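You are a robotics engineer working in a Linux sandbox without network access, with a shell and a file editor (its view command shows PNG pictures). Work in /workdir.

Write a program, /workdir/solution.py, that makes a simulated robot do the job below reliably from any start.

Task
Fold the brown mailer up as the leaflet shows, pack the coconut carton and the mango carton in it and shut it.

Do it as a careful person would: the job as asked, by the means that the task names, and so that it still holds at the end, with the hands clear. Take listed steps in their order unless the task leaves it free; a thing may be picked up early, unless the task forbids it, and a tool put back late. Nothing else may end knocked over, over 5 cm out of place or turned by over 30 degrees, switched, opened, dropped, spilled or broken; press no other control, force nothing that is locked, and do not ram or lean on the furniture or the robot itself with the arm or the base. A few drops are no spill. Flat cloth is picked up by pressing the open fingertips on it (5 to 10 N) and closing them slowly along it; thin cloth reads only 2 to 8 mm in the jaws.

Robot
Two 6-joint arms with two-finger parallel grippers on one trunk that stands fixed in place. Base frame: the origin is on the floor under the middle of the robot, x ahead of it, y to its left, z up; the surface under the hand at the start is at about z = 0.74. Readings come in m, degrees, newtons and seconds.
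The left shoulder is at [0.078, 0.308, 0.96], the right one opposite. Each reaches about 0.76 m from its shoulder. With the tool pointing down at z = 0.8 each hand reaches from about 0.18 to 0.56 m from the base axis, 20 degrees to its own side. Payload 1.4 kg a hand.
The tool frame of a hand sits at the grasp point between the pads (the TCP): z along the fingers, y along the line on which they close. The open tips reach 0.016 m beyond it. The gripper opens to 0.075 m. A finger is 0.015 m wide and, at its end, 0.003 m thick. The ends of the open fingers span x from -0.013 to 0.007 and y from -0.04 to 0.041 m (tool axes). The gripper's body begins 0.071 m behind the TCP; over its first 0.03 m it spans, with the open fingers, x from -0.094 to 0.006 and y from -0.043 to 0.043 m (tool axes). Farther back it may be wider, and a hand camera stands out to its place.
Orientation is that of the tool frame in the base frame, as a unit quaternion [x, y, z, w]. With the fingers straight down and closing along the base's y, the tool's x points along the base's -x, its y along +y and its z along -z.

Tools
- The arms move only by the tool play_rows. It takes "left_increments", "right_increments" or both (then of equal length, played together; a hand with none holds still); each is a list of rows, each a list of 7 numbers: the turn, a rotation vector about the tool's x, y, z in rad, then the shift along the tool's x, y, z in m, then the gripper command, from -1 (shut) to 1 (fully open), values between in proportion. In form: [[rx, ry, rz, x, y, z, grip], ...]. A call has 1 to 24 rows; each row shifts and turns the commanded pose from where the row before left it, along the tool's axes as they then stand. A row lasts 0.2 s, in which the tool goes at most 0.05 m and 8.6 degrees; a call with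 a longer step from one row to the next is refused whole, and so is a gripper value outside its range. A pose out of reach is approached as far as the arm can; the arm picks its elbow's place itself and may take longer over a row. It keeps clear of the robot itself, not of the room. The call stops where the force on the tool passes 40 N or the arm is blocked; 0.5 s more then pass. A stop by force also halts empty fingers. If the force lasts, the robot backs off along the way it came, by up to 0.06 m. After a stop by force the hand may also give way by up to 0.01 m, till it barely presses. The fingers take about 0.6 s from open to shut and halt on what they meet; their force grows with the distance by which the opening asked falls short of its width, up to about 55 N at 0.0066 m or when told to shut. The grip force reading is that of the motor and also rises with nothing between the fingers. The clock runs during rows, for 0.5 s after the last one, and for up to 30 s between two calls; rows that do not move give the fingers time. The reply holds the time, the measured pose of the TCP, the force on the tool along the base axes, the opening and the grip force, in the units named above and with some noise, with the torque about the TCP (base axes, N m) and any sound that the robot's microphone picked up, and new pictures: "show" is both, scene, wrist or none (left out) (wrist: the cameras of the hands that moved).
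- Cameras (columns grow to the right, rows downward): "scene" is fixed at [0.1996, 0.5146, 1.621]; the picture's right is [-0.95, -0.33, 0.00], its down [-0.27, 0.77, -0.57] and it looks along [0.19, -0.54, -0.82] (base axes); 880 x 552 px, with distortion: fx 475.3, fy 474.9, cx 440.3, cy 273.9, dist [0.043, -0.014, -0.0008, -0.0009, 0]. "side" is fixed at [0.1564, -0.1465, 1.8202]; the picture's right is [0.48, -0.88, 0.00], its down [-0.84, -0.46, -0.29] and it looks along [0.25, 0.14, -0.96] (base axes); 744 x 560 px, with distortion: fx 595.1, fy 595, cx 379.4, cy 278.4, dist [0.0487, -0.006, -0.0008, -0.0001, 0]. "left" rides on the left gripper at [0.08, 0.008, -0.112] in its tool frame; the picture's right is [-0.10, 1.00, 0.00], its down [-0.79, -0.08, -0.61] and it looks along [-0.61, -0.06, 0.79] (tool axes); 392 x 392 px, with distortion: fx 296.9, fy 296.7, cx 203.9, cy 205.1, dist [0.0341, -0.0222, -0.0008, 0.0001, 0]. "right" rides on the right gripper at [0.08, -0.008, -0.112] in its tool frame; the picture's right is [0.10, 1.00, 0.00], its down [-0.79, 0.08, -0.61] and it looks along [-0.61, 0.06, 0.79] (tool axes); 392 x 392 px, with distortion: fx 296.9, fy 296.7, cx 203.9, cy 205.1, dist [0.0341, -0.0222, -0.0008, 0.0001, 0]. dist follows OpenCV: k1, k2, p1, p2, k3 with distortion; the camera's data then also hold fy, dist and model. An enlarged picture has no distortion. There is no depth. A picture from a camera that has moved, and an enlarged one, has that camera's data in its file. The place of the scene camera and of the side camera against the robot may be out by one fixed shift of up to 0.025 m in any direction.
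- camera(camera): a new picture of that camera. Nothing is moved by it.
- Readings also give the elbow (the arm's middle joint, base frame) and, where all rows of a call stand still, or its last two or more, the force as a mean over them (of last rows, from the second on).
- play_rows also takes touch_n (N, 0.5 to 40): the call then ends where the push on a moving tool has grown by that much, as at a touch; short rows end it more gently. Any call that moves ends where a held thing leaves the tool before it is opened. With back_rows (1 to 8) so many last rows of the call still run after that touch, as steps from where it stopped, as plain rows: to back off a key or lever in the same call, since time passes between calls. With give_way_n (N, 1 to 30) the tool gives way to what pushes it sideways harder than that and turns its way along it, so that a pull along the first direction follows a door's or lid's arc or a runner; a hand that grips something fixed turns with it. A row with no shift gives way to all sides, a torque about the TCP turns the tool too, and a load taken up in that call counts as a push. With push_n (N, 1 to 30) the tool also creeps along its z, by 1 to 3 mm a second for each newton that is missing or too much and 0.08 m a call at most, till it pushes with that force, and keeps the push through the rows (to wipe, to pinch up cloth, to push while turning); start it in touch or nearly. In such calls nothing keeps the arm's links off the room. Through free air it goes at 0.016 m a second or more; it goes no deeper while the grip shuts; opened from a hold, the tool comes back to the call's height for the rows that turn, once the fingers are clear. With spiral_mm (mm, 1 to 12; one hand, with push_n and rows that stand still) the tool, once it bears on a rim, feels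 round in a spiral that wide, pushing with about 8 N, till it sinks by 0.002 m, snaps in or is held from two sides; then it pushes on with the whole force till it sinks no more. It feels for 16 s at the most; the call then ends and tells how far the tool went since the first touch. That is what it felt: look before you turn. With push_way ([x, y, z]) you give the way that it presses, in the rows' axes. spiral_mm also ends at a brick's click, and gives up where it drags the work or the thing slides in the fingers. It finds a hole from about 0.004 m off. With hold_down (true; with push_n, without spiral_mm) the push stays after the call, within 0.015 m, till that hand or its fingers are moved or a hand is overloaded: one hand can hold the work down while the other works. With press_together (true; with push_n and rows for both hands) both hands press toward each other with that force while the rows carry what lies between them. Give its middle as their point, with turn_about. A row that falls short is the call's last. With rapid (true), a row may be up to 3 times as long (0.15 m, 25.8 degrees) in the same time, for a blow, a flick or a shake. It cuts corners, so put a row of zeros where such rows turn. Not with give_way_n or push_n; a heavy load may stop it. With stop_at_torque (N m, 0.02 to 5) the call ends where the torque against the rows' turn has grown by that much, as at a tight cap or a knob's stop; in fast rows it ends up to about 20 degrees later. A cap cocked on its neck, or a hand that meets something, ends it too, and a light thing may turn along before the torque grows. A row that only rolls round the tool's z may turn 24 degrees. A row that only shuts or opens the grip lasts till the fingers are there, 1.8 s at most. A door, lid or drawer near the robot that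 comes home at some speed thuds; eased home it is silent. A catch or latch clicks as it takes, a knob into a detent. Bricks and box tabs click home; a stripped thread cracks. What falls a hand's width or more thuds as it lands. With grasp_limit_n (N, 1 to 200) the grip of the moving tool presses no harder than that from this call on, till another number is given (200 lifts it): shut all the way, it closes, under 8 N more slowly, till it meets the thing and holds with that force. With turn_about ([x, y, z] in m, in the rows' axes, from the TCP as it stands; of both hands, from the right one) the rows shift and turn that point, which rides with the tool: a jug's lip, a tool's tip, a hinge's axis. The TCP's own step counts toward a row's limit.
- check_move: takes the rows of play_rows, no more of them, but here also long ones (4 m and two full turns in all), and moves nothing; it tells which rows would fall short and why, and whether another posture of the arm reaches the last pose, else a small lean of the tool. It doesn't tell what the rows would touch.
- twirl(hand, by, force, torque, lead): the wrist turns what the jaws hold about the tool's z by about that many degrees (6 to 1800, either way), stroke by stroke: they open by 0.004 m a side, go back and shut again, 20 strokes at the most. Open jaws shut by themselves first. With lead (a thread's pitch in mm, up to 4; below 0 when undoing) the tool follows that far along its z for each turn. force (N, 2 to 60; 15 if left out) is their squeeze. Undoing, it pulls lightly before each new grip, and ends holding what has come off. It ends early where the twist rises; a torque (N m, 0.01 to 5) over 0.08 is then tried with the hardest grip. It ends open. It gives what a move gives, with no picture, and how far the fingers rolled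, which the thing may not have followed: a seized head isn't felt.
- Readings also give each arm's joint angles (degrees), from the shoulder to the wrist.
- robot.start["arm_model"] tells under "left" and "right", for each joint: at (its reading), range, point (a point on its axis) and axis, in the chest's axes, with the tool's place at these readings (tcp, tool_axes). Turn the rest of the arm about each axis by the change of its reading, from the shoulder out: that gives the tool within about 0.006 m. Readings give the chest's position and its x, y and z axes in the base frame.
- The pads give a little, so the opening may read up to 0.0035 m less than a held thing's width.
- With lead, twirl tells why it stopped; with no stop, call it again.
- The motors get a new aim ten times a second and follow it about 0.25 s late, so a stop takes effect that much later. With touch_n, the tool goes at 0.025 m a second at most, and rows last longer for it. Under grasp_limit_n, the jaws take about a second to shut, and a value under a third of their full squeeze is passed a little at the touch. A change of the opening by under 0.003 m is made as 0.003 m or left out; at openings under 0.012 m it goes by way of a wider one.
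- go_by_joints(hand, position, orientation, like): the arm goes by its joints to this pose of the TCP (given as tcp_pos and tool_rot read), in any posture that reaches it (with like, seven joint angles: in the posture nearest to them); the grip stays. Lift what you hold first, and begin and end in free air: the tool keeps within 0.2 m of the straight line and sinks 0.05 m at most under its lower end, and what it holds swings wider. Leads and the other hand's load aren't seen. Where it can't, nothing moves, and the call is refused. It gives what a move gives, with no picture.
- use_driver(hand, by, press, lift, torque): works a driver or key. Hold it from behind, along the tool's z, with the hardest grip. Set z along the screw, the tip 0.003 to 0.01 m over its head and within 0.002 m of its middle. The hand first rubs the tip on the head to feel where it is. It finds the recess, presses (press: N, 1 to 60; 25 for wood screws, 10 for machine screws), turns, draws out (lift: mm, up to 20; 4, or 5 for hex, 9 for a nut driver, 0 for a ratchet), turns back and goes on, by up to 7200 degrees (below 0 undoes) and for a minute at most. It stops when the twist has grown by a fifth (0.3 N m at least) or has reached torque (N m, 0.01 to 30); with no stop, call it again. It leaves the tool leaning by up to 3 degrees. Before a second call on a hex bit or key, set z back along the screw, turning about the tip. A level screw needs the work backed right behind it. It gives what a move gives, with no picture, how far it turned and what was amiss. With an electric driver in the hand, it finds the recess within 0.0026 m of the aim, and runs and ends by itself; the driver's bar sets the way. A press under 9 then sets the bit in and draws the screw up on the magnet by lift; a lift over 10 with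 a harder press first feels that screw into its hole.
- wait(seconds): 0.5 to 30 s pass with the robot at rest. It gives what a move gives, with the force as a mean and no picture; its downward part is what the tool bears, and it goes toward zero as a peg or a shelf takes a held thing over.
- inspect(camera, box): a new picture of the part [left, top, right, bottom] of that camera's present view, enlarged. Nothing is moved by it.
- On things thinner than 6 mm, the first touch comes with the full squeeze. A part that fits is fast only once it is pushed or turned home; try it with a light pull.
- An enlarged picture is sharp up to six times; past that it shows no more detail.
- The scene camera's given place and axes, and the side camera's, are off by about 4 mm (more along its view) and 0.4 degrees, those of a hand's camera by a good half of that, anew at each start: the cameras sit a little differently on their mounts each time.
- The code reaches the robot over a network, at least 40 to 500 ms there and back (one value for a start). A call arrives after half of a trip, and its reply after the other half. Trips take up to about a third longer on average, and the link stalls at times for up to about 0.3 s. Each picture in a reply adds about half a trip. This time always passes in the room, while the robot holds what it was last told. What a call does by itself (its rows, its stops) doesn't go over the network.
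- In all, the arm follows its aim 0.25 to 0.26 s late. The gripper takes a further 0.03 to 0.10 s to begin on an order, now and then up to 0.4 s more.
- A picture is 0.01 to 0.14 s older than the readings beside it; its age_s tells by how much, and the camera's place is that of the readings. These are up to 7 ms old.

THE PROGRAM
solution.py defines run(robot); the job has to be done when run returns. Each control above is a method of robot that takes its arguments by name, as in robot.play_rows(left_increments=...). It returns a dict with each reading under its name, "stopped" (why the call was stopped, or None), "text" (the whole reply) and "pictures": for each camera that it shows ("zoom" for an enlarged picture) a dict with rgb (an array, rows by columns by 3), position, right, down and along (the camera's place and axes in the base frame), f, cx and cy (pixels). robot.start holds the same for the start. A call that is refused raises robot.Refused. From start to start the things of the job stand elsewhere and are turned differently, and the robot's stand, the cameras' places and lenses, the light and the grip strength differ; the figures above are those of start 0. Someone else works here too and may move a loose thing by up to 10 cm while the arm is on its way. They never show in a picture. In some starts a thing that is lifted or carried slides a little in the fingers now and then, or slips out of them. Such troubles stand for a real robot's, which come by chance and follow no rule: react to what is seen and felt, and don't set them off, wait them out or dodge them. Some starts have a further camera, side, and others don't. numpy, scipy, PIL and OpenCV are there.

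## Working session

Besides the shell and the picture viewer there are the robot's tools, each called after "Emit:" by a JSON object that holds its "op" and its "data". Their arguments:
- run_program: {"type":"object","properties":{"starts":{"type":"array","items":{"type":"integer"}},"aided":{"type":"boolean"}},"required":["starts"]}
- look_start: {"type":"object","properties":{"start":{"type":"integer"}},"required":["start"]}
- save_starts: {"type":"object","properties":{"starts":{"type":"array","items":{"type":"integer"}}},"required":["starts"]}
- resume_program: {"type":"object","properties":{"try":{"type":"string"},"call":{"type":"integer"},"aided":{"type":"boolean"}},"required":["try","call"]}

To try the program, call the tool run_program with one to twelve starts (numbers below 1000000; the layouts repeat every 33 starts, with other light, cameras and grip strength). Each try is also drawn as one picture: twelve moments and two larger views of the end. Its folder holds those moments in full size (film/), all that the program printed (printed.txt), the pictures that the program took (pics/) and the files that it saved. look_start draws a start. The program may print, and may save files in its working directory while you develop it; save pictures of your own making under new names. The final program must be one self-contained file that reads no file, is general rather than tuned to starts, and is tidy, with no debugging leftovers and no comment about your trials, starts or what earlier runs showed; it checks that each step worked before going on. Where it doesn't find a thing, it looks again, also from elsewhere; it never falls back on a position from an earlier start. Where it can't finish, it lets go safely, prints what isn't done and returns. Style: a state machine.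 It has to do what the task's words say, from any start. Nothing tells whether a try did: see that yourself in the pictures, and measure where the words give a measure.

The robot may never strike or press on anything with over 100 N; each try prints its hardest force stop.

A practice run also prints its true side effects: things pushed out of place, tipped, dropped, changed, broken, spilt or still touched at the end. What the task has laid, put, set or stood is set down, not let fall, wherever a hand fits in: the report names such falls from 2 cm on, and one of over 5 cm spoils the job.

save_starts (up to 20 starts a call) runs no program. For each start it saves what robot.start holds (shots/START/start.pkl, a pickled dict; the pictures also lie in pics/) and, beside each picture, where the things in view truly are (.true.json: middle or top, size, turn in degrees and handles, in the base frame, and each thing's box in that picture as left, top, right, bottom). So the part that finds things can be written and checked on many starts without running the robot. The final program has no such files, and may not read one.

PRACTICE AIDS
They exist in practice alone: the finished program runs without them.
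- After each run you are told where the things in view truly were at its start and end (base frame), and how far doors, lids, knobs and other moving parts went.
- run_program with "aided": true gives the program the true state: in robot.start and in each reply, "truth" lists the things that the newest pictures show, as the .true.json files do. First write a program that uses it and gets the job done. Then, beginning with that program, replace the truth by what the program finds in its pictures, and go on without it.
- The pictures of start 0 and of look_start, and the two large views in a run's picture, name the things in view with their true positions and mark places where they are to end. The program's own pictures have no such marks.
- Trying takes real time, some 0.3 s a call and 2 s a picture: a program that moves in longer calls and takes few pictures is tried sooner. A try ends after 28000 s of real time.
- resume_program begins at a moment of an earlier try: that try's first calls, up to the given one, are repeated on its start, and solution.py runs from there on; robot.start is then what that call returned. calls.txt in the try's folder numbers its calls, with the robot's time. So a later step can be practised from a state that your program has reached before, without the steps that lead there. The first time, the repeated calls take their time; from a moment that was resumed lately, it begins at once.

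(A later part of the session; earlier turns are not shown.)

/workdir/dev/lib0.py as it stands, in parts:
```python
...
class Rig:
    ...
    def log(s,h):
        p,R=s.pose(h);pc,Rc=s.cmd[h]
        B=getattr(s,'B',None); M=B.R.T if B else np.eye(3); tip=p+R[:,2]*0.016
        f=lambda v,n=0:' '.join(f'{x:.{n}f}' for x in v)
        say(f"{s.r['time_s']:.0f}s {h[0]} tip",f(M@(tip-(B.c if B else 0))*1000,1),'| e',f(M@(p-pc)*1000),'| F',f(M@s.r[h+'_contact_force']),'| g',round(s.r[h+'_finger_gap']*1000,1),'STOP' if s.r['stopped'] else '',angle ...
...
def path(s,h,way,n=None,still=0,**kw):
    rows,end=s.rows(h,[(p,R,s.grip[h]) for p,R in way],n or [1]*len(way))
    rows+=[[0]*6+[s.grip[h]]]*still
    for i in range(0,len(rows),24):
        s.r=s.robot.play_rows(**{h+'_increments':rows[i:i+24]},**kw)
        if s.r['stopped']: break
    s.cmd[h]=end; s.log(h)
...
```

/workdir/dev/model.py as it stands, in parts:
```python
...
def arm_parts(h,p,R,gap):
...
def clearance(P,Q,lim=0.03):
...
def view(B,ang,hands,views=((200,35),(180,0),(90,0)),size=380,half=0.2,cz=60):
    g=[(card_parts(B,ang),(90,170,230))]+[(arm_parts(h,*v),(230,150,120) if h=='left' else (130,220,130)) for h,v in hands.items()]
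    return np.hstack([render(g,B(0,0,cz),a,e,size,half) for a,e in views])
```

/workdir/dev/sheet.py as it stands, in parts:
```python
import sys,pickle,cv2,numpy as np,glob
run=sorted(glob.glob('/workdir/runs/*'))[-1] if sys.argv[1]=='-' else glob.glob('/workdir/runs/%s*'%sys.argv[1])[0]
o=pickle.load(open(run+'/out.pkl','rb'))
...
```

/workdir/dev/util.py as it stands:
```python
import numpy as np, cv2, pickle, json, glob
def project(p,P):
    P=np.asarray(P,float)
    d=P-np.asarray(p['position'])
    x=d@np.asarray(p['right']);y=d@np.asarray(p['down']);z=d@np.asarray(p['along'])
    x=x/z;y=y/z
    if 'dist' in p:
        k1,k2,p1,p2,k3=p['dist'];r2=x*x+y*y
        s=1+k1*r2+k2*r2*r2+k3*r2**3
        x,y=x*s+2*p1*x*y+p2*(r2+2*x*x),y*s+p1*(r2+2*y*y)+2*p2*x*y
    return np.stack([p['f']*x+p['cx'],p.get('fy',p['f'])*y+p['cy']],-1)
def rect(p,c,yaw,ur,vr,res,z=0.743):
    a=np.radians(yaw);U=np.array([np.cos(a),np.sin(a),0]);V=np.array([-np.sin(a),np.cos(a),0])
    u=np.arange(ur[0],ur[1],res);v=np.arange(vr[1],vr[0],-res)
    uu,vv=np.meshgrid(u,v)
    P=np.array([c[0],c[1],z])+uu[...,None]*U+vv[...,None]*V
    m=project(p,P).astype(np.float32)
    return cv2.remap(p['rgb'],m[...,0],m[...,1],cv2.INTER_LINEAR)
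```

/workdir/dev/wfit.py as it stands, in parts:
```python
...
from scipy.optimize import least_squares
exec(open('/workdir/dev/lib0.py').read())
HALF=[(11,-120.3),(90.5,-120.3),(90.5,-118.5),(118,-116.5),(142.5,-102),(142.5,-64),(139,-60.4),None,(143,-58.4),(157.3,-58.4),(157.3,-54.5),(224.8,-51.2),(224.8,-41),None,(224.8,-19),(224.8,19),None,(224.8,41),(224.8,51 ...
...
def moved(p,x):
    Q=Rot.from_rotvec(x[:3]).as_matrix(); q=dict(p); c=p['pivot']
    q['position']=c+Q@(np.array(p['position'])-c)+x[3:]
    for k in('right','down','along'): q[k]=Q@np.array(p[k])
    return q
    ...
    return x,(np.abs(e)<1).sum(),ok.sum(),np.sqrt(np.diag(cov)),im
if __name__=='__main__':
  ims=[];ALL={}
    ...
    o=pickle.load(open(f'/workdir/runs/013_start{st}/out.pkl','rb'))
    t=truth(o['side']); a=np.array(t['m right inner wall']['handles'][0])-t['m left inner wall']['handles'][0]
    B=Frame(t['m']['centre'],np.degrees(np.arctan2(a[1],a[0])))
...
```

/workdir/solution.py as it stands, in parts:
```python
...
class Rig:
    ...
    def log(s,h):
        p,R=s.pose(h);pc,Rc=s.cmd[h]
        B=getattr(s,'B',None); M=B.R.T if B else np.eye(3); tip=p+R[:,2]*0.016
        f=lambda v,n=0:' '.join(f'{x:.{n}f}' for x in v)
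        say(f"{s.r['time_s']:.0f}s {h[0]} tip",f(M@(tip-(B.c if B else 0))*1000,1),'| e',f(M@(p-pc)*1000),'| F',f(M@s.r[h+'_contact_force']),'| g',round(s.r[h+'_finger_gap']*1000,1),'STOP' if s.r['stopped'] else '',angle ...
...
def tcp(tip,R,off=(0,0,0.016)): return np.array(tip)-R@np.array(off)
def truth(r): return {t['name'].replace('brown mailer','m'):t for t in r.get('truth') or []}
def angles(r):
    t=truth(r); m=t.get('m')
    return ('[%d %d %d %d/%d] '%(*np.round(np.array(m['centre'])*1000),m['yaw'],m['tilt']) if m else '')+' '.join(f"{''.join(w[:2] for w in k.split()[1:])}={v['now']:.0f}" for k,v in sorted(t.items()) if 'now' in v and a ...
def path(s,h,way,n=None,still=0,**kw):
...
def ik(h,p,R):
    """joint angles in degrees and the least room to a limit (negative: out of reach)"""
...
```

```bash
mkdir -p /workdir/src; cd /workdir; cat > src/a_base.py <<'E'
"""Fold a roll-end mailer from its flat blank, pack two cartons in it and shut it.

Lengths are in mm and angles in degrees. "World" is the base frame with z counted
from the table top. The mailer's own frame has u to its right, v toward its lid, z up.
"""
import cv2
import numpy as np
from scipy.ndimage import map_coordinates
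from scipy.optimize import least_squares
from scipy.spatial.transform import Rotation

TABLE = np.array([0.0, 0.0, 740.0])
UP = np.array([0.0, 0.0, 1.0])
FINGER = 16.0           # fingertips beyond the TCP
OPEN = 75.0             # widest opening of the jaws


class Failed(Exception):
    """A step could not be done."""


# ---------------------------------------------------------------- geometry

def sind(a):
    return np.sin(np.radians(a))


def cosd(a):
    return np.cos(np.radians(a))


def wrap(a):
    return (a + 180.0) % 360.0 - 180.0


def unit(v):
    v = np.asarray(v, float)
    return v / np.linalg.norm(v)


def rotation(vector):
    return Rotation.from_rotvec(vector).as_matrix()


def rotvec(matrix):
    return Rotation.from_matrix(matrix).as_rotvec()


def spin(axis, angle):
    return rotation(unit(axis) * np.radians(angle))


def heading(azimuth):
    return np.array([cosd(azimuth), sind(azimuth), 0.0])


def attitude(camera, lean=0.0, toward=0.0):
    """Tool axes: fingers down with the hand's camera at one azimuth, then leant toward another."""
    x = heading(camera)
    upright = np.stack([x, np.cross(-UP, x), -UP], axis=1)
    return spin(heading(toward + 90), lean) @ upright


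class Frame:
    """A place on the table and a turn about the vertical."""

    def __init__(self, x, y, yaw):
        self.x, self.y, self.yaw = float(x), float(y), float(wrap(yaw))
        self.origin = np.array([self.x, self.y, 0.0])
        self.axes = spin(UP, yaw)

    def world(self, points):
        return self.origin + np.asarray(points, float) @ self.axes.T

    def local(self, points):
        return (np.asarray(points, float) - self.origin) @ self.axes


# ---------------------------------------------------------------- arms

JOINT_RANGE = np.array([[-148, 173], [-88, 118], [2, 175], [-88, 88], [2, 178], [-118, 118]], float)
LINK_MASS = (1.0, 0.9, 0.45, 0.35, 0.7)
LENS = np.array([80.0, 0.0, -128.0])    # hand camera from the fingertips, tool axes
# Spread of the unknowns in an arm's error model: joint offsets, sag of four joints under
# their load, shift and tilt of the arm's mount, turn and shift of the camera's mount.
ARM_SPREAD = np.array([0.05] * 6 + [0.002, 0.002, 0.015, 0.02] + [10, 6, 5] + [0.012] * 2
                      + [0.006] * 3 + [2.0] * 3)
ARM_TERMS = 15


def posture(side, tip, axes):
    """The joints (point, axis) of an arm that holds this pose, and its room to the nearest limit."""
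    upper, fore = 264.0, 252.2
    base = np.array([60.0, -300.0 * side, 220.0])
    along = axes[:, 2]
    wrist = tip - axes @ [44.0, 0.0, 165.7 + FINGER]
    azimuth = np.degrees(np.arctan2(*(wrist - base)[1::-1]))
    out, across = heading(azimuth), heading(azimuth + 90)

    def ray(angle):
        return out * sind(angle) + UP * cosd(angle)

    pitch = np.degrees(np.arctan2(along @ out, along[2])) % 360
    zero_x = np.cross(across, ray(pitch))
    roll = np.degrees(np.arctan2(axes[:, 0] @ np.cross(along, zero_x), axes[:, 0] @ zero_x))
    shoulder, knuckle = base + 20 * out, wrist - 74 * ray(pitch)
    span = knuckle - shoulder
    reach = np.linalg.norm(span)
    bend = np.degrees(np.arccos(np.clip((reach ** 2 - upper ** 2 - fore ** 2) / (2 * upper * fore), -1, 1)))
    lift = np.degrees(np.arctan2(span @ out, span[2]) - np.arctan2(fore * sind(bend), upper + fore * cosd(bend)))
    angles = np.array([azimuth * side, lift, bend + 13.8, pitch - lift - bend - 13.8,
                       np.degrees(np.arccos(np.clip(along @ across, -1, 1))), roll])
    room = min((angles - JOINT_RANGE[:, 0]).min(), (JOINT_RANGE[:, 1] - angles).min(),
               (upper + fore - reach) / 2)
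    joints = [(base, UP), (shoulder, across), (shoulder + upper * ray(lift), across),
              (knuckle, across), (wrist, ray(pitch - 90)), (wrist, along)]
    return joints, room


def error_terms(side, tip, axes):
    """How each unknown of the error model turns (rad) and shifts the hand at its fingertips."""
    joints, _ = posture(side, tip, axes)

    def twist(point, axis):
        return np.r_[axis, np.cross(axis, tip - point)]

    points = [point for point, _ in joints[1:5]]
    centres = [(a + b) / 2 for a, b in zip(points, points[1:])] + [points[3], points[3] + 70 * axes[:, 2]]
    terms = [twist(*joint) for joint in joints]
    for j in range(1, 5):
        point, axis = joints[j]
        load = sum(np.cross(c - point, -9.8e-3 * m * UP) @ axis
                   for m, c in list(zip(LINK_MASS, centres))[j - 1:])
        terms.append(terms[j] * load)
    terms += [np.r_[0, 0, 0, e] for e in np.eye(3)]
    terms += [twist(joints[0][0], e) for e in np.eye(3)[:2]]
    terms += [twist(tip + axes @ LENS, e) for e in axes.T]
    terms += [np.r_[0, 0, 0, e] for e in axes.T]
    return np.array(terms).T


class Link:
    """The robot and its latest readings."""

    def __init__(self, robot):
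        self.robot = robot
        self.readings = dict(robot.start)

    def call(self, name, **arguments):
        reply = getattr(self.robot, name)(**arguments)
        self.readings.update(reply)
        return reply


class Arm:
    """One arm, moved by the true place of the point between its fingertips."""

    def __init__(self, link, name):
        self.link, self.name = link, name
        self.side = 1 if name == "right" else -1
        self.model = np.zeros(len(ARM_SPREAD))
        self.aim = self.reading()
        self.opening = self.gap()

    def reading(self):
        axes = Rotation.from_quat(self.link.readings[self.name + "_tool_rot"]).as_matrix()
        tcp = np.array(self.link.readings[self.name + "_tcp_pos"]) * 1000 - TABLE
        return tcp + FINGER * axes[:, 2], axes

    def gap(self):
        return self.link.readings[self.name + "_finger_gap"] * 1000

    def force(self):
        return np.array(self.link.readings[self.name + "_contact_force"])

    def error(self, tip, axes):
        return error_terms(self.side, tip, axes)[:, :ARM_TERMS] @ self.model[:ARM_TERMS]

    def corrected(self, tip, axes):
        error = self.error(tip, axes)
        return tip + error[3:], rotation(error[:3]) @ axes

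    def as_read(self, tip, axes):
        pose = tip, axes
        for _ in range(2):
            error = self.error(*pose)
            pose = tip - error[3:], rotation(-error[:3]) @ axes
        return pose

    def pose(self):
        return self.corrected(*self.reading())

    def target(self):
        return self.corrected(*self.aim)

    def room(self, tip, axes):
        return posture(self.side, *self.as_read(tip, axes))[1]

    def rows(self, way, step):
        """Rows through the poses (tip, axes, opening) of a way, at most step mm each."""
        rows = []
        tip, axes = self.target()
        for next_tip, next_axes, opening in way:
            turn = rotvec(axes.T @ next_axes)
            count = int(max(np.linalg.norm(next_tip - tip) / step, np.linalg.norm(turn) / 0.12) + 0.999) or 1
            for share in np.arange(1, count + 1) / count:
                pose = self.as_read(tip + share * (next_tip - tip), axes @ rotation(share * turn))
                rows.append(self.row(pose, self.opening + share * (opening - self.opening)))
            tip, axes, self.opening = next_tip, next_axes, opening
        return rows

    def row(self, pose, opening):
        (tip, axes), (next_tip, next_axes) = self.aim, pose
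        shift = axes.T @ (next_tip - tip - FINGER * (next_axes[:, 2] - axes[:, 2])) / 1000
        self.aim = pose
        grip = np.clip(2 * opening / OPEN - 1, -1, 1)
        return [float(value) for value in (*rotvec(axes.T @ next_axes), *shift, grip)]

    def rest_rows(self, count):
        return [self.row(self.aim, self.opening) for _ in range(count)]

    def play(self, rows, **options):
        """Plays the rows; tells whether they were stopped."""
        for first in range(0, len(rows), 24):
            reply = self.link.call("play_rows", **{self.name + "_increments": rows[first:first + 24]}, **options)
            if reply["stopped"]:
                self.aim = self.reading()
                return True
        return False

    def follow(self, way, step=30.0, rest=0, **options):
        return self.play(self.rows(way, step) + self.rest_rows(rest), **options)

    def move(self, tip=None, axes=None, opening=None, **options):
        now_tip, now_axes = self.target()
        return self.follow([(now_tip if tip is None else np.asarray(tip, float),
                             now_axes if axes is None else axes,
                             self.opening if opening is None else opening)], **options)

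    def shift(self, by, **options):
        return self.move(self.target()[0] + by, **options)

    def settle(self, within=1.2):
        """In free air, takes up what the soft joints leave between the aim and the hand."""
        goal = self.aim
        for _ in range(3):
            tip, axes = self.reading()
            miss, twist = goal[0] - tip, rotvec(goal[1] @ axes.T)
            if np.linalg.norm(miss) < within and np.linalg.norm(twist) < 0.03:
                break
            miss *= 0.8 * min(1.0, 20 / np.linalg.norm(miss))
            twist *= 0.6 * min(1.0, 0.1 / max(np.linalg.norm(twist), 1e-9))
            self.play([self.row((goal[0] + miss, rotation(twist) @ goal[1]), self.opening)] + self.rest_rows(1))
            self.aim = goal

    def touch(self, by, force=4.0):
        """Goes slowly by so much, or until it meets something."""
        start, axes = self.aim
        met = self.shift(by, step=5.0, touch_n=force)
        if met:
            way = unit(by)
            self.aim = start + way * ((self.aim[0] - start) @ way), axes
        return met

    def hold_down(self, force):
        self.play(self.rest_rows(5), push_n=force, hold_down=True)
        self.aim = self.reading()
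E
cat > src/b_see.py <<'E'


# ---------------------------------------------------------------- pictures

CARD = 2.6              # thickness of the board
# Edges of the right half of the flat blank against the table, counter-clockwise; then its slots.
BLANK_EDGES = (
    [(11, -120.3), (90.5, -120.3), (90.5, -118.5), (118, -116.5), (142.5, -102), (142.5, -64), (139, -60.4)],
    [(143, -58.4), (157.3, -58.4), (157.3, -54.5), (224.8, -51.2), (224.8, -41)],
    [(224.8, -19), (224.8, 19)],
    [(224.8, 41), (224.8, 51.2), (157.3, 54.5), (157.3, 58.4), (143, 58.4)],
    [(139, 60.4), (142.5, 64), (142.5, 102), (118, 116.5), (100, 117.8)],
    [(100, 128.5), (110, 136), (120, 146), (128, 157), (136, 170), (136, 205), (82, 224.5), (82, 230.5)],
    [(77, 232), (77, 266), (75, 275), (70, 282), (62, 286), (55, 287), (0, 287)],
    [(84.4, 18), (84.4, 42), (88.9, 42), (88.9, 18), (84.4, 18)],
    [(84.4, -42), (84.4, -18), (88.9, -18), (88.9, -42), (84.4, -42)],
)
# A finger's section: distance from its tip, reach of its slanted side, thickness.
FINGER_SHAPE = ((0, -5, 3), (8, -13, 4), (30, -36, 8), (42, -50, 14), (60, -76, 22), (68, -94, 25), (78, -94, 25))


def edge_samples(lines, step):
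    """Points along the lines and their mirror images, with outward normals."""
    points, normals = [], []
    for line in lines:
        for a, b in zip(np.array(line, float), np.array(line[1:], float)):
            count = int(np.linalg.norm(b - a) / step)
            du, dv = unit(b - a)
            for share in (np.arange(count) + 0.5) / max(count, 1):
                u, v = a + share * (b - a)
                points += [(u, v, CARD), (-u, v, CARD)]
                normals += [(dv, -du, 0), (-dv, -du, 0)]
    return np.array(points), np.array(normals)


BLANK_POINTS, BLANK_NORMALS = edge_samples(BLANK_EDGES, 4.0)


def hand_shape(gap):
    """Convex pieces of a gripper, from its fingertips in tool axes."""
    pieces = [[(x, sign * (gap / 2 + y), -back) for back, slant, thick in pair
               for x in (slant, 6.5) for y in (0, thick)]
              for sign in (1, -1) for pair in zip(FINGER_SHAPE, FINGER_SHAPE[1:])]
    pieces.append([(x, y, z) for x in (-94, 6) for y in (-46, 46) for z in (-117, -78)])
    return np.array(pieces, float)


class Camera:
    """A pinhole camera with distortion; the rows of axes are right, down and along."""

    def __init__(self, origin, axes, lens):
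        self.origin, self.axes, self.lens = origin, axes, lens

    @classmethod
    def of(cls, picture):
        lens = (picture["f"], picture.get("fy", picture["f"]), picture["cx"], picture["cy"],
                *picture.get("dist", (0, 0, 0, 0, 0)))
        return cls(np.array(picture["position"]) * 1000 - TABLE,
                   np.array([picture["right"], picture["down"], picture["along"]]), lens)

    def moved(self, change, pivot):
        turn = rotation(change[:3])
        return Camera(pivot + turn @ (self.origin - pivot) + change[3:], self.axes @ turn.T, self.lens)

    def depth(self, points):
        return (points - self.origin) @ self.axes[2]

    def project(self, points):
        fx, fy, cx, cy, k1, k2, p1, p2, k3 = self.lens
        seen = (points - self.origin) @ self.axes.T
        depth = np.maximum(seen[..., 2], 5.0)
        x, y = seen[..., 0] / depth, seen[..., 1] / depth
        r2 = np.minimum(x * x + y * y, 1.5)
        scale = 1 + r2 * (k1 + r2 * (k2 + r2 * k3))
        return np.stack([fx * (x * scale + 3 * p2 * x * x + 2 * p1 * x * y + p2 * y * y) + cx,
                         fy * (y * scale + 3 * p1 * y * y + 2 * p2 * x * y + p1 * x * x) + cy], axis=-1)


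class View:
    """A picture, its camera, and where the robot hides the scene in it."""

    def __init__(self, picture):
        self.rgb = np.asarray(picture["rgb"])
        self.camera = Camera.of(picture)
        self.log = np.log(cv2.GaussianBlur(self.rgb.astype(np.float32), (0, 0), 1.0) + 4)
        red, green, blue = np.moveaxis(self.log, 2, 0)
        self.cardness = 3 * green - red - blue
        self.hidden = np.zeros(self.rgb.shape[:2], np.uint8)

    def hide(self, pieces, margin):
        mask = np.zeros_like(self.hidden)
        for piece in pieces:
            outline = np.clip(self.camera.project(piece), -5000, 5000).astype(np.int32)
            cv2.fillConvexPoly(mask, cv2.convexHull(outline), 1)
        self.hidden |= cv2.dilate(mask, np.ones((2 * margin + 1,) * 2, np.uint8))

    def sample(self, image, pixels):
        return map_coordinates(image, [pixels[..., 1], pixels[..., 0]], order=1, mode="nearest")

    def clear(self, pixels):
        return map_coordinates(self.hidden, [pixels[..., 1], pixels[..., 0]], order=0, cval=1) == 0


def across_edges(camera, points, normals):
    """Pixels of edge points on the table, and the outward directions across the edges there."""
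    pixels = camera.project(points)
    along = camera.project(points + np.cross(UP, normals)) - pixels
    across = along[:, ::-1] * [1, -1] / np.linalg.norm(along, axis=1, keepdims=True)
    outward = np.sign(((camera.project(points + normals) - pixels) * across).sum(axis=1))
    return pixels, across * outward[:, None]


def peak(profiles):
    """Place (in samples, between them too) and height of each row's maximum."""
    index = profiles[:, 1:-1].argmax(axis=1) + 1
    before, top, after = (profiles[np.arange(len(index)), index + k] for k in (-1, 0, 1))
    return index + np.clip((after - before) / np.maximum(4 * top - 2 * before - 2 * after, 1e-6), -1, 1), top


def fit_outline(view, frame, pivot, start, spread, windows):
    """The change of the camera's pose that lays the flat blank's outline on its picture.

    Returns the change, its information matrix, and how many of how many edge points agree."""
    points, normals = frame.world(BLANK_POINTS), BLANK_NORMALS @ frame.axes.T
    change = np.array(start, float)
    for window in windows:
        camera = view.camera.moved(change, pivot)
        pixels, across = across_edges(camera, points, normals)
        seen = view.clear(pixels) & (camera.depth(points) > 50)
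        if seen.sum() < 20:
            return change, np.zeros((6, 6)), 0, 1
        pixels, across = pixels[seen], across[seen]
        offsets = np.arange(-window - 2, window + 2.1, 0.5)
        grid = pixels[:, None] + offsets[:, None] * across[:, None]
        values, clear = view.sample(view.cardness, grid), view.clear(grid)
        place, height = peak((values[:, :-4] - values[:, 4:]) * (clear[:, :-4] & clear[:, 4:]))
        found = height > 0.08
        edges = (pixels + (offsets[2] + place[:, None] / 2) * across)[found]
        used, across = points[seen][found], across[found]

        def misfit(x):
            off = ((view.camera.moved(x, pivot).project(used) - edges) * across).sum(axis=1)
            return np.r_[off, (x - start) / spread * window / 4]

        fit = least_squares(misfit, change, loss="cauchy", f_scale=window / 6, x_scale=spread)
        change = fit.x
    return change, fit.jac.T @ fit.jac * 2, int((np.abs(fit.fun[:-6]) < 1.2).sum()), int(seen.sum())


def coarse_turn(view, frame, change, pivot, reach):
    """Adds to a camera's change the pan and tilt, of up to reach pixels, that best match the outline."""
    camera = view.camera.moved(change, pivot)
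    points = frame.world(BLANK_POINTS)
    pixels, across = across_edges(camera, points, BLANK_NORMALS @ frame.axes.T)
    ahead = camera.depth(points) > 50
    steps = np.arange(-reach, reach + 1, 3)
    slides = np.stack(np.meshgrid(steps, steps), axis=-1).reshape(-1, 1, 2)
    inner, outer = pixels[ahead] - 5 * across[ahead] + slides, pixels[ahead] + 5 * across[ahead] + slides
    contrast = np.clip(view.sample(view.cardness, inner) - view.sample(view.cardness, outer), -0.3, 0.3)
    right, down = slides[(contrast * view.clear(inner) * view.clear(outer)).sum(axis=1).argmax(), 0]
    turn = (camera.axes[0] * down - camera.axes[1] * right) / camera.lens[0]
    return change + np.r_[turn, np.cross(turn, pivot - camera.origin)]


class Calibration:
    """Both arms' error models and the flat blank's place, from hand-camera pictures of the blank."""

    def __init__(self, arms, frame, doubt):
        self.arms, self.first, self.frame = arms, frame, frame
        self.size = len(ARM_SPREAD)
        self.normal = np.diag(1 / np.r_[ARM_SPREAD, ARM_SPREAD, doubt / 250, doubt, doubt] ** 2)
        self.pull = np.zeros(2 * self.size + 3)
        self.values = self.pull.copy()

    def add(self, arm, view):
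        """Takes in one picture; tells whether the blank was recognised in it."""
        tip, axes = arm.reading()
        terms = np.zeros((6, len(self.values)))
        first = self.size * self.arms.index(arm)
        terms[:, first:first + self.size] = error_terms(arm.side, tip, axes)
        terms[:, -3] = -np.r_[UP, np.cross(UP, tip - self.first.origin)]
        terms[3:5, -2:] = -np.eye(2)
        expected = terms @ self.values
        spread = np.array([0.06] * 3 + [10.0] * 3)
        for start in (expected, coarse_turn(view, self.first, expected, tip, 48)):
            change, information, agree, seen = fit_outline(view, self.first, tip, start, spread,
                                                           (24, 18, 13, 9, 6, 4, 3, 3))
            if agree > max(50, 0.75 * seen):
                break
        else:
            return False
        weight = np.linalg.inv(np.linalg.inv(information) + np.diag([0.0035 ** 2] * 3 + [0.6 ** 2] * 3))
        self.normal += terms.T @ weight @ terms
        self.pull += terms.T @ weight @ change
        self.values = np.linalg.solve(self.normal, self.pull)
        for k, each in enumerate(self.arms):
            each.model = self.values[k * self.size:(k + 1) * self.size]
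        yaw, x, y = self.values[-3:]
        self.frame = Frame(self.first.x + x, self.first.y + y, self.first.yaw + np.degrees(yaw))
        return True
E
```

```text
(no output)
```

```bash
cd /workdir; cat > /tmp/r.py <<'E'
import sys; sys.path.insert(0,'dev')
from util import *
ims=[]
import itertools
def box(im,p,x,y,z,col):
    C=np.array(list(itertools.product(x,y,z)))
    for i,j in itertools.combinations(range(8),2):
        if (C[i]!=C[j]).sum()==1:
            L=C[i]+np.linspace(0,1,30)[:,None]*(C[j]-C[i]); ok=(L-p['position'])@p['along']>0.3
            q=project(p,L[ok])
            for a in q:
                if np.abs(a).max()<2000: cv2.circle(im,tuple(a.astype(int)),1,col,-1)
for i in (16,11,14,28):
    p=pickle.load(open(f'shots/{i}/start.pkl','rb'))['pictures']['scene']
    im=(255*(p['rgb']/255)**0.55).astype(np.uint8).copy()
    box(im,p,(-0.1,0.13),(-0.42,0.42),(0.84,0.90),(0,255,0)); ims.append(im)
cv2.imwrite('/tmp/a.png',np.vstack([np.hstack(ims[:2]),np.hstack(ims[2:])])[:,:,::-1])
E
python /tmp/r.py
```

```text
(no output)
```

View /tmp/a.png

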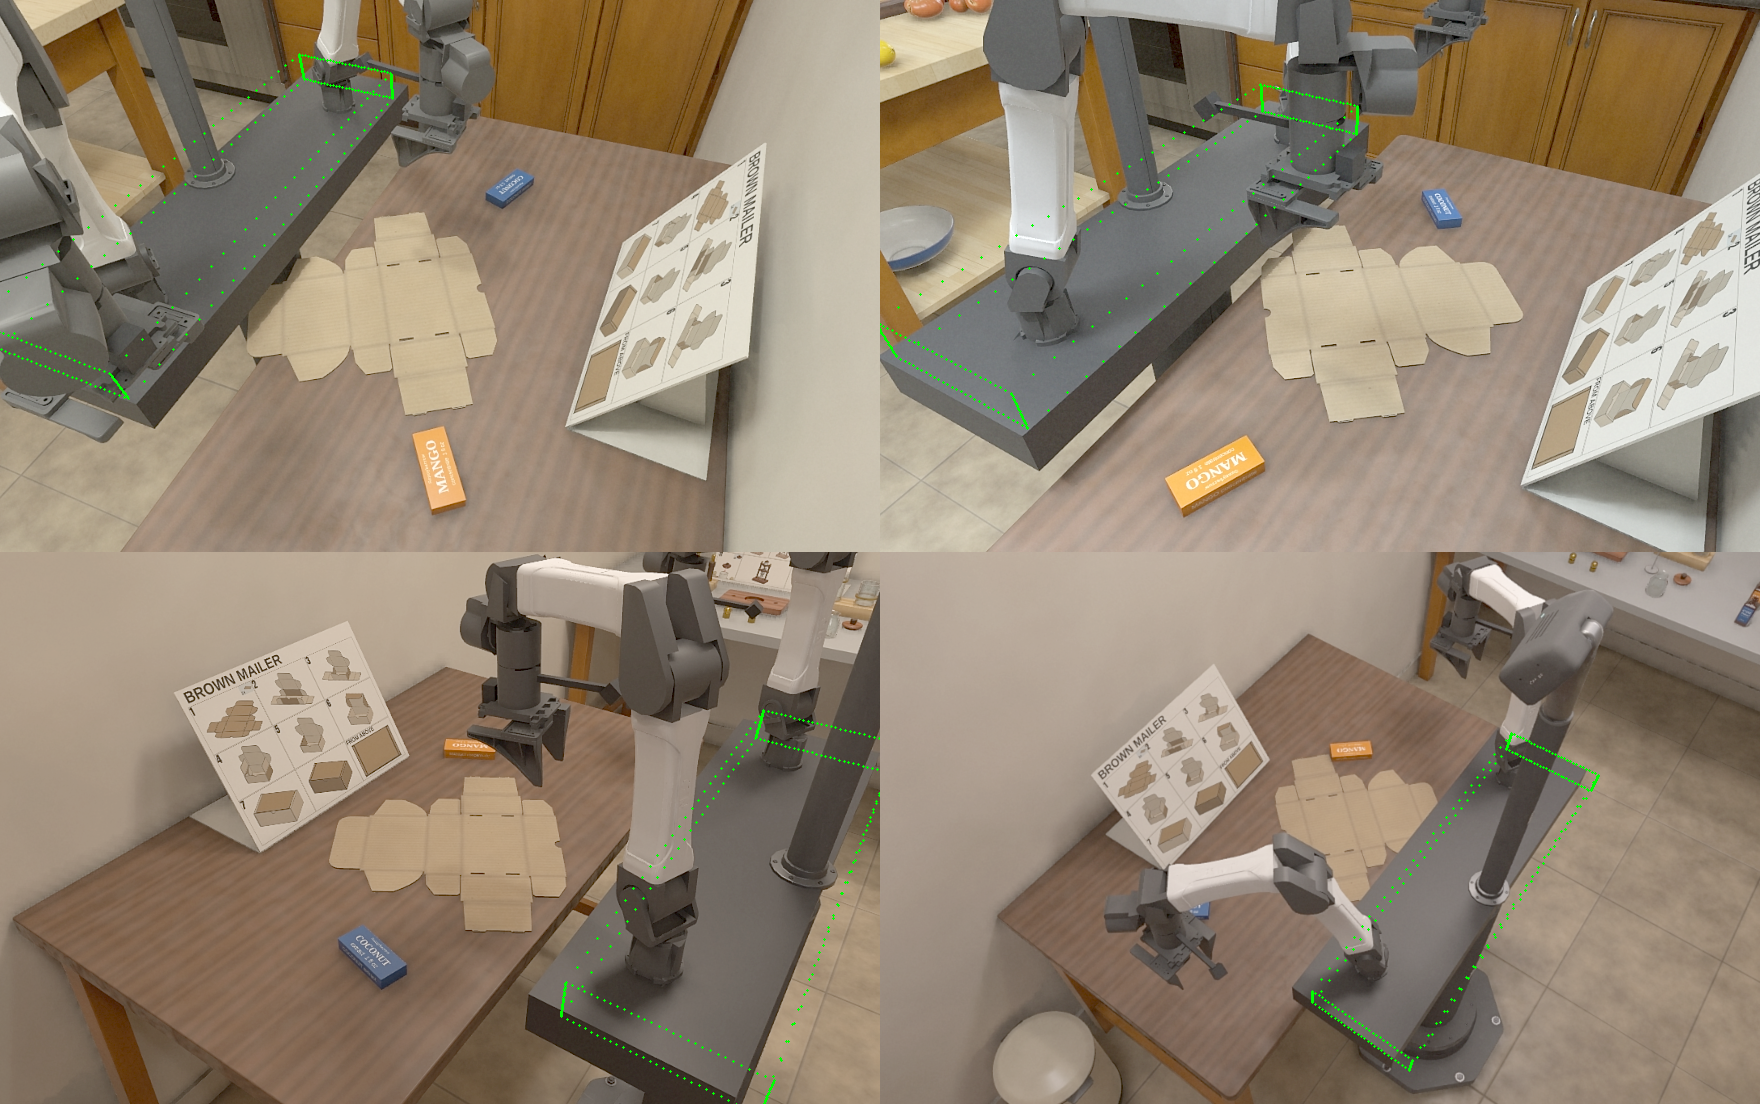

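```bash
cd /workdir; cat > /tmp/r.py <<'E'
import sys; sys.path.insert(0,'dev')
from util import *
from scipy.optimize import least_squares
P={i:pickle.load(open(f'shots/{i}/start.pkl','rb'))['pictures']['scene'] for i in (16,11,14,28)}
obs=[(16,-1,0,(136,399)),(16,1,0,(407,90)),(11,-1,0,(147,435)),(11,-1,1,(158,470)),(14,1,0,(526,445)),(14,1,1,(527,477)),(28,1,0,(413,438)),(16,-1,1,(152,428))]
r=least_squares(lambda x:np.concatenate([project(P[i],[x[0],s*x[1],x[2+k]])-np.array(px) for i,s,k,px in obs]),[.15,.42,.86,.8]);print(r.x,r.fun.round(0))
E
python /tmp/r.py
cat > dev/harness.py <<'E'


# ======== DEV HARNESS ========
import pickle, base64, zlib, time as _time
np.set_printoptions(precision=1, suppress=True, linewidth=170)
OUT = {}
def say(*a):
    with open('log.txt', 'a') as f: print(*a, file=f)
def truth(r): return {t['name'].replace('brown mailer', 'm'): t for t in r.get('truth') or []}
SHORT = {'m front wall': 'front', 'm back wall': 'back', 'm lid': 'lid', 'm tuck flap': 'tuck'}
for _n, _s in (('left', 'L'), ('right', 'R')):
    SHORT.update({f'm {_n} outer wall': 'out' + _s, f'm {_n} wall top': 'top' + _s, f'm {_n} inner wall': 'in' + _s,
                  f'm {_n} front ear': 'fe' + _s, f'm {_n} back ear': 'be' + _s, f'm {_n} lid wing': 'w' + _s})
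def true_angles(r): return {SHORT.get(k, k): v['now'] for k, v in truth(r).items() if 'now' in v}
def true_frame(r):
    t = truth(r); m = t.get('m')
    if not m: return None
    yaw = m['yaw']
    for a, b in (('right inner wall', 'left inner wall'), ('right outer wall', 'left outer wall')):
        if 'm ' + a in t and 'm ' + b in t and (a[6] == 'o' or max(abs(v['now']) for k, v in t.items() if 'now' in v) < 1):
            key = 'pivot' if a[6] == 'o' else 'centre'
            d = np.array(t['m ' + a][key]) - t['m ' + b][key]; yaw = np.degrees(np.arctan2(d[1], d[0])); break
    return Frame(m['centre'][0] * 1000, m['centre'][1] * 1000, yaw)
def state_text(r):
    m = truth(r).get('m')
    return ('[%d %d %d %d/%d] ' % (*np.round(np.array(m['centre']) * 1000 - TABLE), m['yaw'], m['tilt']) if m else '') + \
        ' '.join(f'{k}={v:.0f}' for k, v in sorted(true_angles(r).items()) if abs(v) > 1.5)
class Dev:
    job = None; quiet = False; count = 0; last = ''
_call = Link.call
def call(self, name, **kw):
    r = _call(self, name, **kw); Dev.count += 1; job = Dev.job
    if name == 'play_rows' and job is not None:
        for arm in job.arms:
            if arm.name + '_increments' in kw:
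                tip, axes = arm.pose(); B = job.box or Frame(0, 0, 0)
                f = lambda v, n=0: ' '.join(f'{x:.{n}f}' for x in v)
                st = state_text(r); snd = [l for l in r['text'].split('\n') if 'sound' in l.lower()]
                line = f"#{Dev.count} {r['time_s']:.0f}s {arm.name[0]} tip {f(B.local(tip))} |e {f((tip - arm.target()[0]) @ B.axes)} |F {f(arm.force() @ B.axes)} |g {arm.gap():.0f}" + \
                    (' STOP' if r['stopped'] else '') + (' ' + str(r['stopped'])[:70] if r['stopped'] and 'touch_n' not in kw else '') + ' ' + ' '.join(snd)
                if Dev.quiet and not (r['stopped'] and 'touch_n' not in kw) and not snd:
                    with open('full.txt', 'a') as g: print(line, st, file=g)
                    continue
                with open('full.txt', 'a') as g: print(line, st, file=g)
                if len(kw[arm.name + '_increments']) > 2 or st != Dev.last or r['stopped']: say(line, st if st != Dev.last else '')
                Dev.last = st
    return r
Link.call = call
def snap(name, cam='side', at=(0, 20, 40), half=200):
    job = Dev.job
    if DRY: return
    c, size = job.dev_cams[cam]; P = job.box.world(at)
    px = c.project(P); w = half * c.lens[0] / c.depth(P); H, W = size
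    box = [max(0, px[0] - w), max(0, px[1] - w * H / W), min(W, px[0] + w), min(H, px[1] + w * H / W)]
    r = job.link.call('inspect', camera=cam, box=[int(b) for b in box])
    keep(name, r['pictures']['zoom']); say('snap', name, state_text(r)); Dev.last = state_text(r)
def keep(name, picture):
    job = Dev.job
    OUT[name] = dict(picture, truth=job.link.readings.get('truth'), box=job.box and (job.box.x, job.box.y, job.box.yaw),
                     arms=[(a.reading(), a.gap(), a.model.copy()) for a in job.arms])
def pack_state(job):
    robot = job.link.robot; job.link.robot = None; job.link.readings.pop('pictures', None)
    import io
    class P(pickle.Pickler):
        def reducer_override(self, o):
            if isinstance(o, type) and o.__module__ == Job.__module__: return (eval, (o.__name__, 'G'))
            return NotImplemented
    def enc(o, memo={}):
        if isinstance(o, (list, tuple)): return type(o)(enc(x, memo) for x in o)
        if isinstance(o, dict): return {k: enc(v, memo) for k, v in o.items()}
        if type(o).__module__ == Job.__module__:
            if id(o) not in memo:
                memo[id(o)] = d = {'__cls__': type(o).__name__}; d.update(enc(o.__dict__, memo))
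            return memo[id(o)]
        return o
    blob = pickle.dumps((enc(job, {}), Dev.count)); job.link.robot = robot
    return blob
def unpack_state(blob, robot):
    memo = {}
    def dec(o):
        if isinstance(o, (list, tuple)): return type(o)(dec(x) for x in o)
        if isinstance(o, dict):
            if '__cls__' not in o: return {k: dec(v) for k, v in o.items()}
            if id(o) not in memo:
                memo[id(o)] = x = object.__new__(globals()[o['__cls__']])
                x.__dict__.update({k: dec(v) for k, v in o.items() if k != '__cls__'})
            return memo[id(o)]
        return o
    data, Dev.count = pickle.loads(blob); job = dec(data); job.link.robot = robot
    return job
def mark(name):
    if DRY: return
    open(f'ck_{name}.pkl', 'wb').write(pack_state(Dev.job)); say(f'== ck {name} call {Dev.count}')
DRY = False
def dev_job(robot):
    if RESUME: job = unpack_state(zlib.decompress(base64.b64decode(RESUME)), robot)
    else:
        job = Job(robot)
        job.dev_cams = {k: (Camera.of(p), p['rgb'].shape[:2]) for k, p in robot.start.get('pictures', {}).items() if k in ('side', 'scene')}
    Dev.job = job
    return job
def run(robot):
    job = dev_job(robot)
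    try: experiment(job)
    except Failed as e: say('FAILED', e)
    finally: pickle.dump(OUT, open('out.pkl', 'wb'))
E
cat > dev/build.py <<'E'
"""build.py exp.py [run ckname]"""
import sys,glob,base64,zlib,pickle
src=''.join(open(f).read() for f in sorted(glob.glob('/workdir/src/*.py')))
res='None'
if len(sys.argv)>2:
    d=sorted(glob.glob('/workdir/runs/%s*'%sys.argv[2]))[0]; b=open(f'{d}/ck_{sys.argv[3]}.pkl','rb').read()
    res=repr(base64.b64encode(zlib.compress(b)).decode()); print('resume try',d.split('/')[-1],'call',pickle.loads(b)[1])
open('/workdir/solution.py','w').write(src+open('/workdir/dev/harness.py').read()+'RESUME = '+res+'\n'+open(sys.argv[1]).read())
E
cat > dev/dry.py <<'E'
"""ideal robot: runs solution.py's experiment, reports hand-hand, table, slab clearance and joint room"""
import sys,os,numpy as np,pickle
sys.path.insert(0,'/workdir/dev'); import model as M
from scipy.spatial.transform import Rotation as Rot
os.makedirs('/tmp/dry',exist_ok=True); os.chdir('/tmp/dry'); open('log.txt','w')
G={'__name__':'sol'}; exec(open('/workdir/solution.py').read(),G); G['DRY']=True
SLAB={'slab':M.box((-0.1,0.155),(-0.43,0.43),(0.795,0.86)),'pole':M.cyl((0,0,0.86),(0,0,1.6),0.04)}
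class Fake:
    class Refused(Exception): pass
    def __init__(s):
        s.start=pickle.load(open('/workdir/shots/32/start.pkl','rb')); s.start.pop('pictures'); s.n=0; s.t=0; s.load(s.start); s.frames=[]
    def load(s,r):
        s.P={h:[np.array(r[h+'_tcp_pos']),Rot.from_quat(r[h+'_tool_rot']).as_matrix(),r[h+'_finger_gap']*1000] for h in('left','right')}
    def reply(s,stop=None):
        r=dict(stopped=stop,text='',time_s=s.t,pictures={})
        for h,(p,R,g) in s.P.items(): r.update({h+'_tcp_pos':p,h+'_tool_rot':Rot.from_matrix(R).as_quat(),h+'_finger_gap':g/1000,h+'_contact_force':np.zeros(3),h+'_grasp_force':0})
        return r
    def wait(s,seconds): s.t+=seconds; return s.reply()
    def play_rows(s,left_increments=None,right_increments=None,**kw):
        s.n+=1; worst={}; stop=None
        inc={h:v for h,v in(('left',left_increments),('right',right_increments)) if v}
        N=len(list(inc.values())[0]); s.t+=0.2*N+0.7
        for i in range(N):
            for h,v in inc.items():
                p,R,g=s.P[h]; r=v[i]; assert np.linalg.norm(r[:3])<0.15 and np.linalg.norm(r[3:6])<0.05,r
                s.P[h]=[p+R@r[3:6],R@Rot.from_rotvec(r[:3]).as_matrix(),(r[6]+1)*37.5]
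            if 'touch_n' in kw and any(min(v[:,2].min() for v in M.arm_parts(h,*s.P[h]).values())<0.7415 for h in inc): stop='touch'; break
            if i%2 and i<N-1: continue
            A={h:M.arm_parts(h,*s.P[h]) for h in s.P}
            def note(k,val,w=''):
                if k not in worst or val<worst[k][0]: worst[k]=(round(val),w)
            for c in M.clearance(A['left'],A['right'],0.012)[:1]: note('HANDS',c[0],c[1:])
            for h in inc:
                for c in M.clearance({k:v for k,v in A[h].items() if k!='upper'},SLAB,0.012)[:1]: note('SLAB',c[0],c[1:])
                q,room=M.ik(h,*s.P[h][:2])
                if room<4: note('ROOM',room,q.round())
                for k,v in A[h].items():
                    if k[-2:]!='_0' and v[:,2].min()<0.745: note('TABLE',(v[:,2].min()-0.74)*1000,k)
        s.frames.append({h:list(v) for h,v in s.P.items()})
        if worst: print('call',s.n,[h[0] for h in inc],worst)
        return s.reply(stop)
rb=Fake(); G['RESUME']=None; job=G['dev_job'](rb)
x=float(sys.argv[1]) if len(sys.argv)>1 else 400
job.box=G['Frame'](x,float(sys.argv[2]) if len(sys.argv)>2 else 0,-90)
G['experiment'](job); print('calls',rb.n,'time',round(rb.t)); pickle.dump(rb.frames,open('frames.pkl','wb'))
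E
```

```text
[0.16499694 0.43703781 0.87065951 0.81155034] [-4.  7.  2. -5.  3. -0.  7. -2.  4. -1.  0. -0.  0.  4. -3.  1.]
```

```bash
cd /workdir; for r in 010 011; do sed -n '/^def run/,$p' runs/${r}_start0/solution.py | head -45; done; grep -v "^fold" runs/011_start0/log.txt | head -24 | cut -c1-130
```

```text
def run(robot):
    t0=time.time()
    s=Rig(robot)
    m=truth(robot.start)['m']; B=s.B=Frame(m['centre'],m['yaw'])
    L,R_='left','right'
    Rr=tool(B.d(0,0,-1),B.d(-0.7,-0.7,0))
    s.go(R_,tcp(B(62,0,120),Rr),Rr,g=-1)
    s.go(R_,tcp(B(62,0,20),Rr),Rr)
    touch(s,R_,[0,0,-0.04])
    s.go(R_,still=5,push_n=14,hold_down=True)
    m=truth(s.r)['m']; B=s.B=Frame(m['centre'],m['yaw'])
    t=np.radians(15); Rl=tool(B.d(np.sin(t),0,-np.cos(t)),B.d(0,-1,0))
    off=np.array([-0.003,-0.0375*np.sign(Rl[:,1]@B.d(1,0,0)),0.016])
    P=lambda u,z: tcp(B(u,0,z),Rl,off)
    s.go(L,P(-242,70),Rl,g=1)
    s.go(L,P(-242,12),Rl)
    touch(s,L,[0,0,-0.03],3)
    z0=(s.cmd[L][0]+Rl@off)[2]*1000-740
    say('z0',z0)
    s.go(L,P(-205,z0),step=0.005,still=1)
    s.zoom('a','side',B(-150,0,30),0.12)
    def arc(a0,a1,r=50,da=10,r1=None):
        A=np.linspace(a0,a1,int(abs(a1-a0)/da)+2)
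        path(s,L,[(P(-93-q*np.cos(a),z0+q*np.sin(a)),Rl) for a,q in zip(np.radians(A),np.linspace(r,r1 or r,len(A)))],still=1)
    arc(0,10,112,2,116)
    arc(10,30,116,4)
    arc(30,50,116,4,110)
    s.zoom('b','side',B(-150,0,30),0.14)
    arc(50,70,110,5,100)
    s.go(L,g=-1,still=3); 
    s.zoom('c','side',B(-130,0,30),0.14)
    off[1]=0
    s.go(L,P(-260,70),Rl,still=2)
    s.go(L,P(-260,8),Rl)
    s.zoom('d','side',B(-150,0,30),0.14)
    if truth(s.r)['m left outer wall']['now']>3:
      t=np.radians(50); Rl=tool(B.d(np.sin(t),0,-np.cos(t)),B.d(0,-1,0))
      s.go(L,P(-260,8),Rl)
      s.go(L,P(-143,8),Rl,step=0.02)
      for a in (60,90,115,140):
        say('fold',a)
        arc(10,a)
        if a>100: s.zoom('f%d'%a,'side',B(-100,0,30),0.15)
        arc(a,10)
    s.log(R_)
def run(robot):
    t0=time.time()
    s=Rig(robot)
    m=truth(robot.start)['m']; B=s.B=Frame(m['centre'],m['yaw'])
    L,R_='left','right'
    Rr=tool(B.d(0,0,-1),B.d(-0.7,-0.7,0))
    s.go(R_,tcp(B(62,0,120),Rr),Rr,g=-1)
    s.go(R_,tcp(B(62,0,20),Rr),Rr)
    touch(s,R_,[0,0,-0.04])
    s.go(R_,still=5,push_n=14,hold_down=True)
    m=truth(s.r)['m']; B=s.B=Frame(m['centre'],m['yaw'])
    t=np.radians(15); Rl=tool(B.d(np.sin(t),0,-np.cos(t)),B.d(0,-1,0))
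    off=np.array([-0.003,-0.0375*np.sign(Rl[:,1]@B.d(1,0,0)),0.016])
    P=lambda u,z: tcp(B(u,0,z),Rl,off)
    s.go(L,P(-242,70),Rl,g=1)
    s.go(L,P(-242,12),Rl)
    touch(s,L,[0,0,-0.03],3)
    z0=(s.cmd[L][0]+Rl@off)[2]*1000-740
    say('z0',z0)
    s.go(L,P(-205,z0),step=0.005,still=1)
    s.zoom('a','side',B(-150,0,30),0.12)
    def arc(a0,a1,r=50,da=10,r1=None,c=-160,still=1):
        A=np.linspace(a0,a1,int(abs(a1-a0)/da)+2)
        path(s,L,[(P(c-q*np.cos(a),z0+q*np.sin(a)),Rl) for a,q in zip(np.radians(A),np.linspace(r,r1 or r,len(A)))],still=still)
    arc(0,20,45,4,50)
    arc(20,40,50,4,52)
    arc(40,55,52,4,54)
    arc(55,70,54,4,56)
    s.zoom('b','side',B(-150,0,30),0.14)
    s.go(L,P(-250,70),Rl,g=-1,still=2)
    off[1]=0
    t=np.radians(45); Rl=tool(B.d(np.sin(t),0,-np.cos(t)),B.d(0,-1,0))
    s.go(L,P(-250,10),Rl)
    s.go(L,P(-250,5),Rl,step=0.002,still=1)
    T=truth(s.r)
    if T['m left wall top']['now']+T['m left inner wall']['now']>9:
      s.go(L,P(-212,5),Rl,step=0.01)
      for a in (60,100,135,165):
        say('fold',a)
        arc(10,a,45)
        if a>130: s.zoom('f%d'%a,'side',B(-140,0,30),0.13)
        arc(a,10,45)
      s.r=robot.wait(seconds=8); s.log(L)
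      s.zoom('z','side',B(-100,0,30),0.15)
    s.save(); say(time.time()-t0)
3s r tip 65.8 -1.8 118.0 | e 4 -2 -2 | F 1 -1 -1 | g 0.0  [341 -45 741 -112/0] 
5s r tip 68.0 -4.2 21.6 | e 6 -4 2 | F 0 -1 0 | g 0.0  [341 -45 741 -112/0] 
7s r tip 61.3 -0.6 2.7 | e -1 -0 23 | F 1 -1 0 | g 0.0 STOP [341 -45 741 -112/0] 
9s r tip 62.5 -1.6 1.4 | e 0 -1 -1 | F 2 1 11 | g 0.0  [341 -45 741 -112/0] 
12s l tip -209.9 -4.5 81.2 | e -4 -2 2 | F 1 -2 1 | g 75.0  [341 -45 741 -112/0] 
13s l tip -208.0 -7.7 26.0 | e -2 -4 4 | F 1 -1 1 | g 75.0  [341 -45 741 -112/0] 
15s l tip -208.3 -4.4 9.8 | e -2 -1 18 | F 0 3 4 | g 75.0 STOP [341 -45 741 -112/0] 
z0 0.139472588030344
18s l tip -183.8 -4.8 7.6 | e -14 -2 -2 | F -4 2 4 | g 75.0  [341 -45 741 -112/0] 
21s l tip -180.9 -4.7 21.2 | e -9 -2 -6 | F -2 1 -2 | g 75.0  [341 -45 741 -112/0] leinwa=2 leouwa=3 lewato=2
24s l tip -176.0 -4.9 38.2 | e -12 -2 -5 | F -5 0 -1 | g 75.0  [341 -45 741 -112/0] leinwa=8 leouwa=5 lewato=8
26s l tip -170.3 -4.9 48.5 | e -15 -2 -5 | F -6 0 -0 | g 75.0  [341 -45 741 -112/0] leinwa=13 leouwa=5 lewato=13
28s l tip -158.7 -4.9 57.7 | e -15 -2 -5 | F -5 0 1 | g 75.0  [341 -45 741 -112/0] leinwa=18 lewato=30
30s l tip -214.7 -2.0 77.9 | e -1 1 -2 | F 0 -1 0 | g 0.0  [341 -45 741 -112/0] leinwa=6 lewato=11
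32s l tip -254.8 -0.2 5.8 | e -4 3 -4 | F 1 -2 1 | g 0.0  [341 -45 741 -112/0] leinwa=6 lewato=11
34s l tip -250.8 -3.8 6.2 | e -1 -1 1 | F 1 -0 2 | g 0.0  [341 -45 741 -112/0] leinwa=6 lewato=11
35s l tip -215.7 -7.4 3.4 | e -4 -4 -2 | F -6 4 2 | g 0.0  [341 -45 741 -112/0] leinwa=6 lewato=11
38s l tip -189.3 -6.7 35.0 | e -7 -4 -4 | F -5 1 1 | g 0.0  [342 -45 741 -112/0] leinwa=21 lewato=30
40s l tip -207.7 -7.0 8.8 | e -3 -4 1 | F -0 -3 2 | g 0.0  [342 -45 741 -112/0] leinwa=9 lewato=14
44s l tip -158.2 -5.3 38.7 | e -6 -2 -5 | F -4 3 -1 | g 0.0  [342 -45 741 -112/0] leinwa=16 leouwa=22 lewato=28
47s l tip -203.5 -4.5 8.8 | e 1 -1 1 | F 0 -2 1 | g 0.0  [342 -45 741 -112/0] leinwa=8 leouwa=8 lewato=14
51s l tip -144.9 -4.5 24.2 | e -16 -1 -7 | F -11 -1 4 | g 0.0  [338 -54 741 -113/0] leinwa=16 leouwa=15 lewato=38
56s l tip -203.9 -3.6 9.9 | e 0 -1 2 | F 1 -3 2 | g 0.0  [338 -54 741 -113/0] leinwa=8 leouwa=8 lewato=17
60s l tip -123.8 -4.6 8.1 | e -7 -2 -3 | F -3 -1 2 | g 0.0  [333 -65 741 -114/0] leinwa=14 leouwa=16 lewato=40
```

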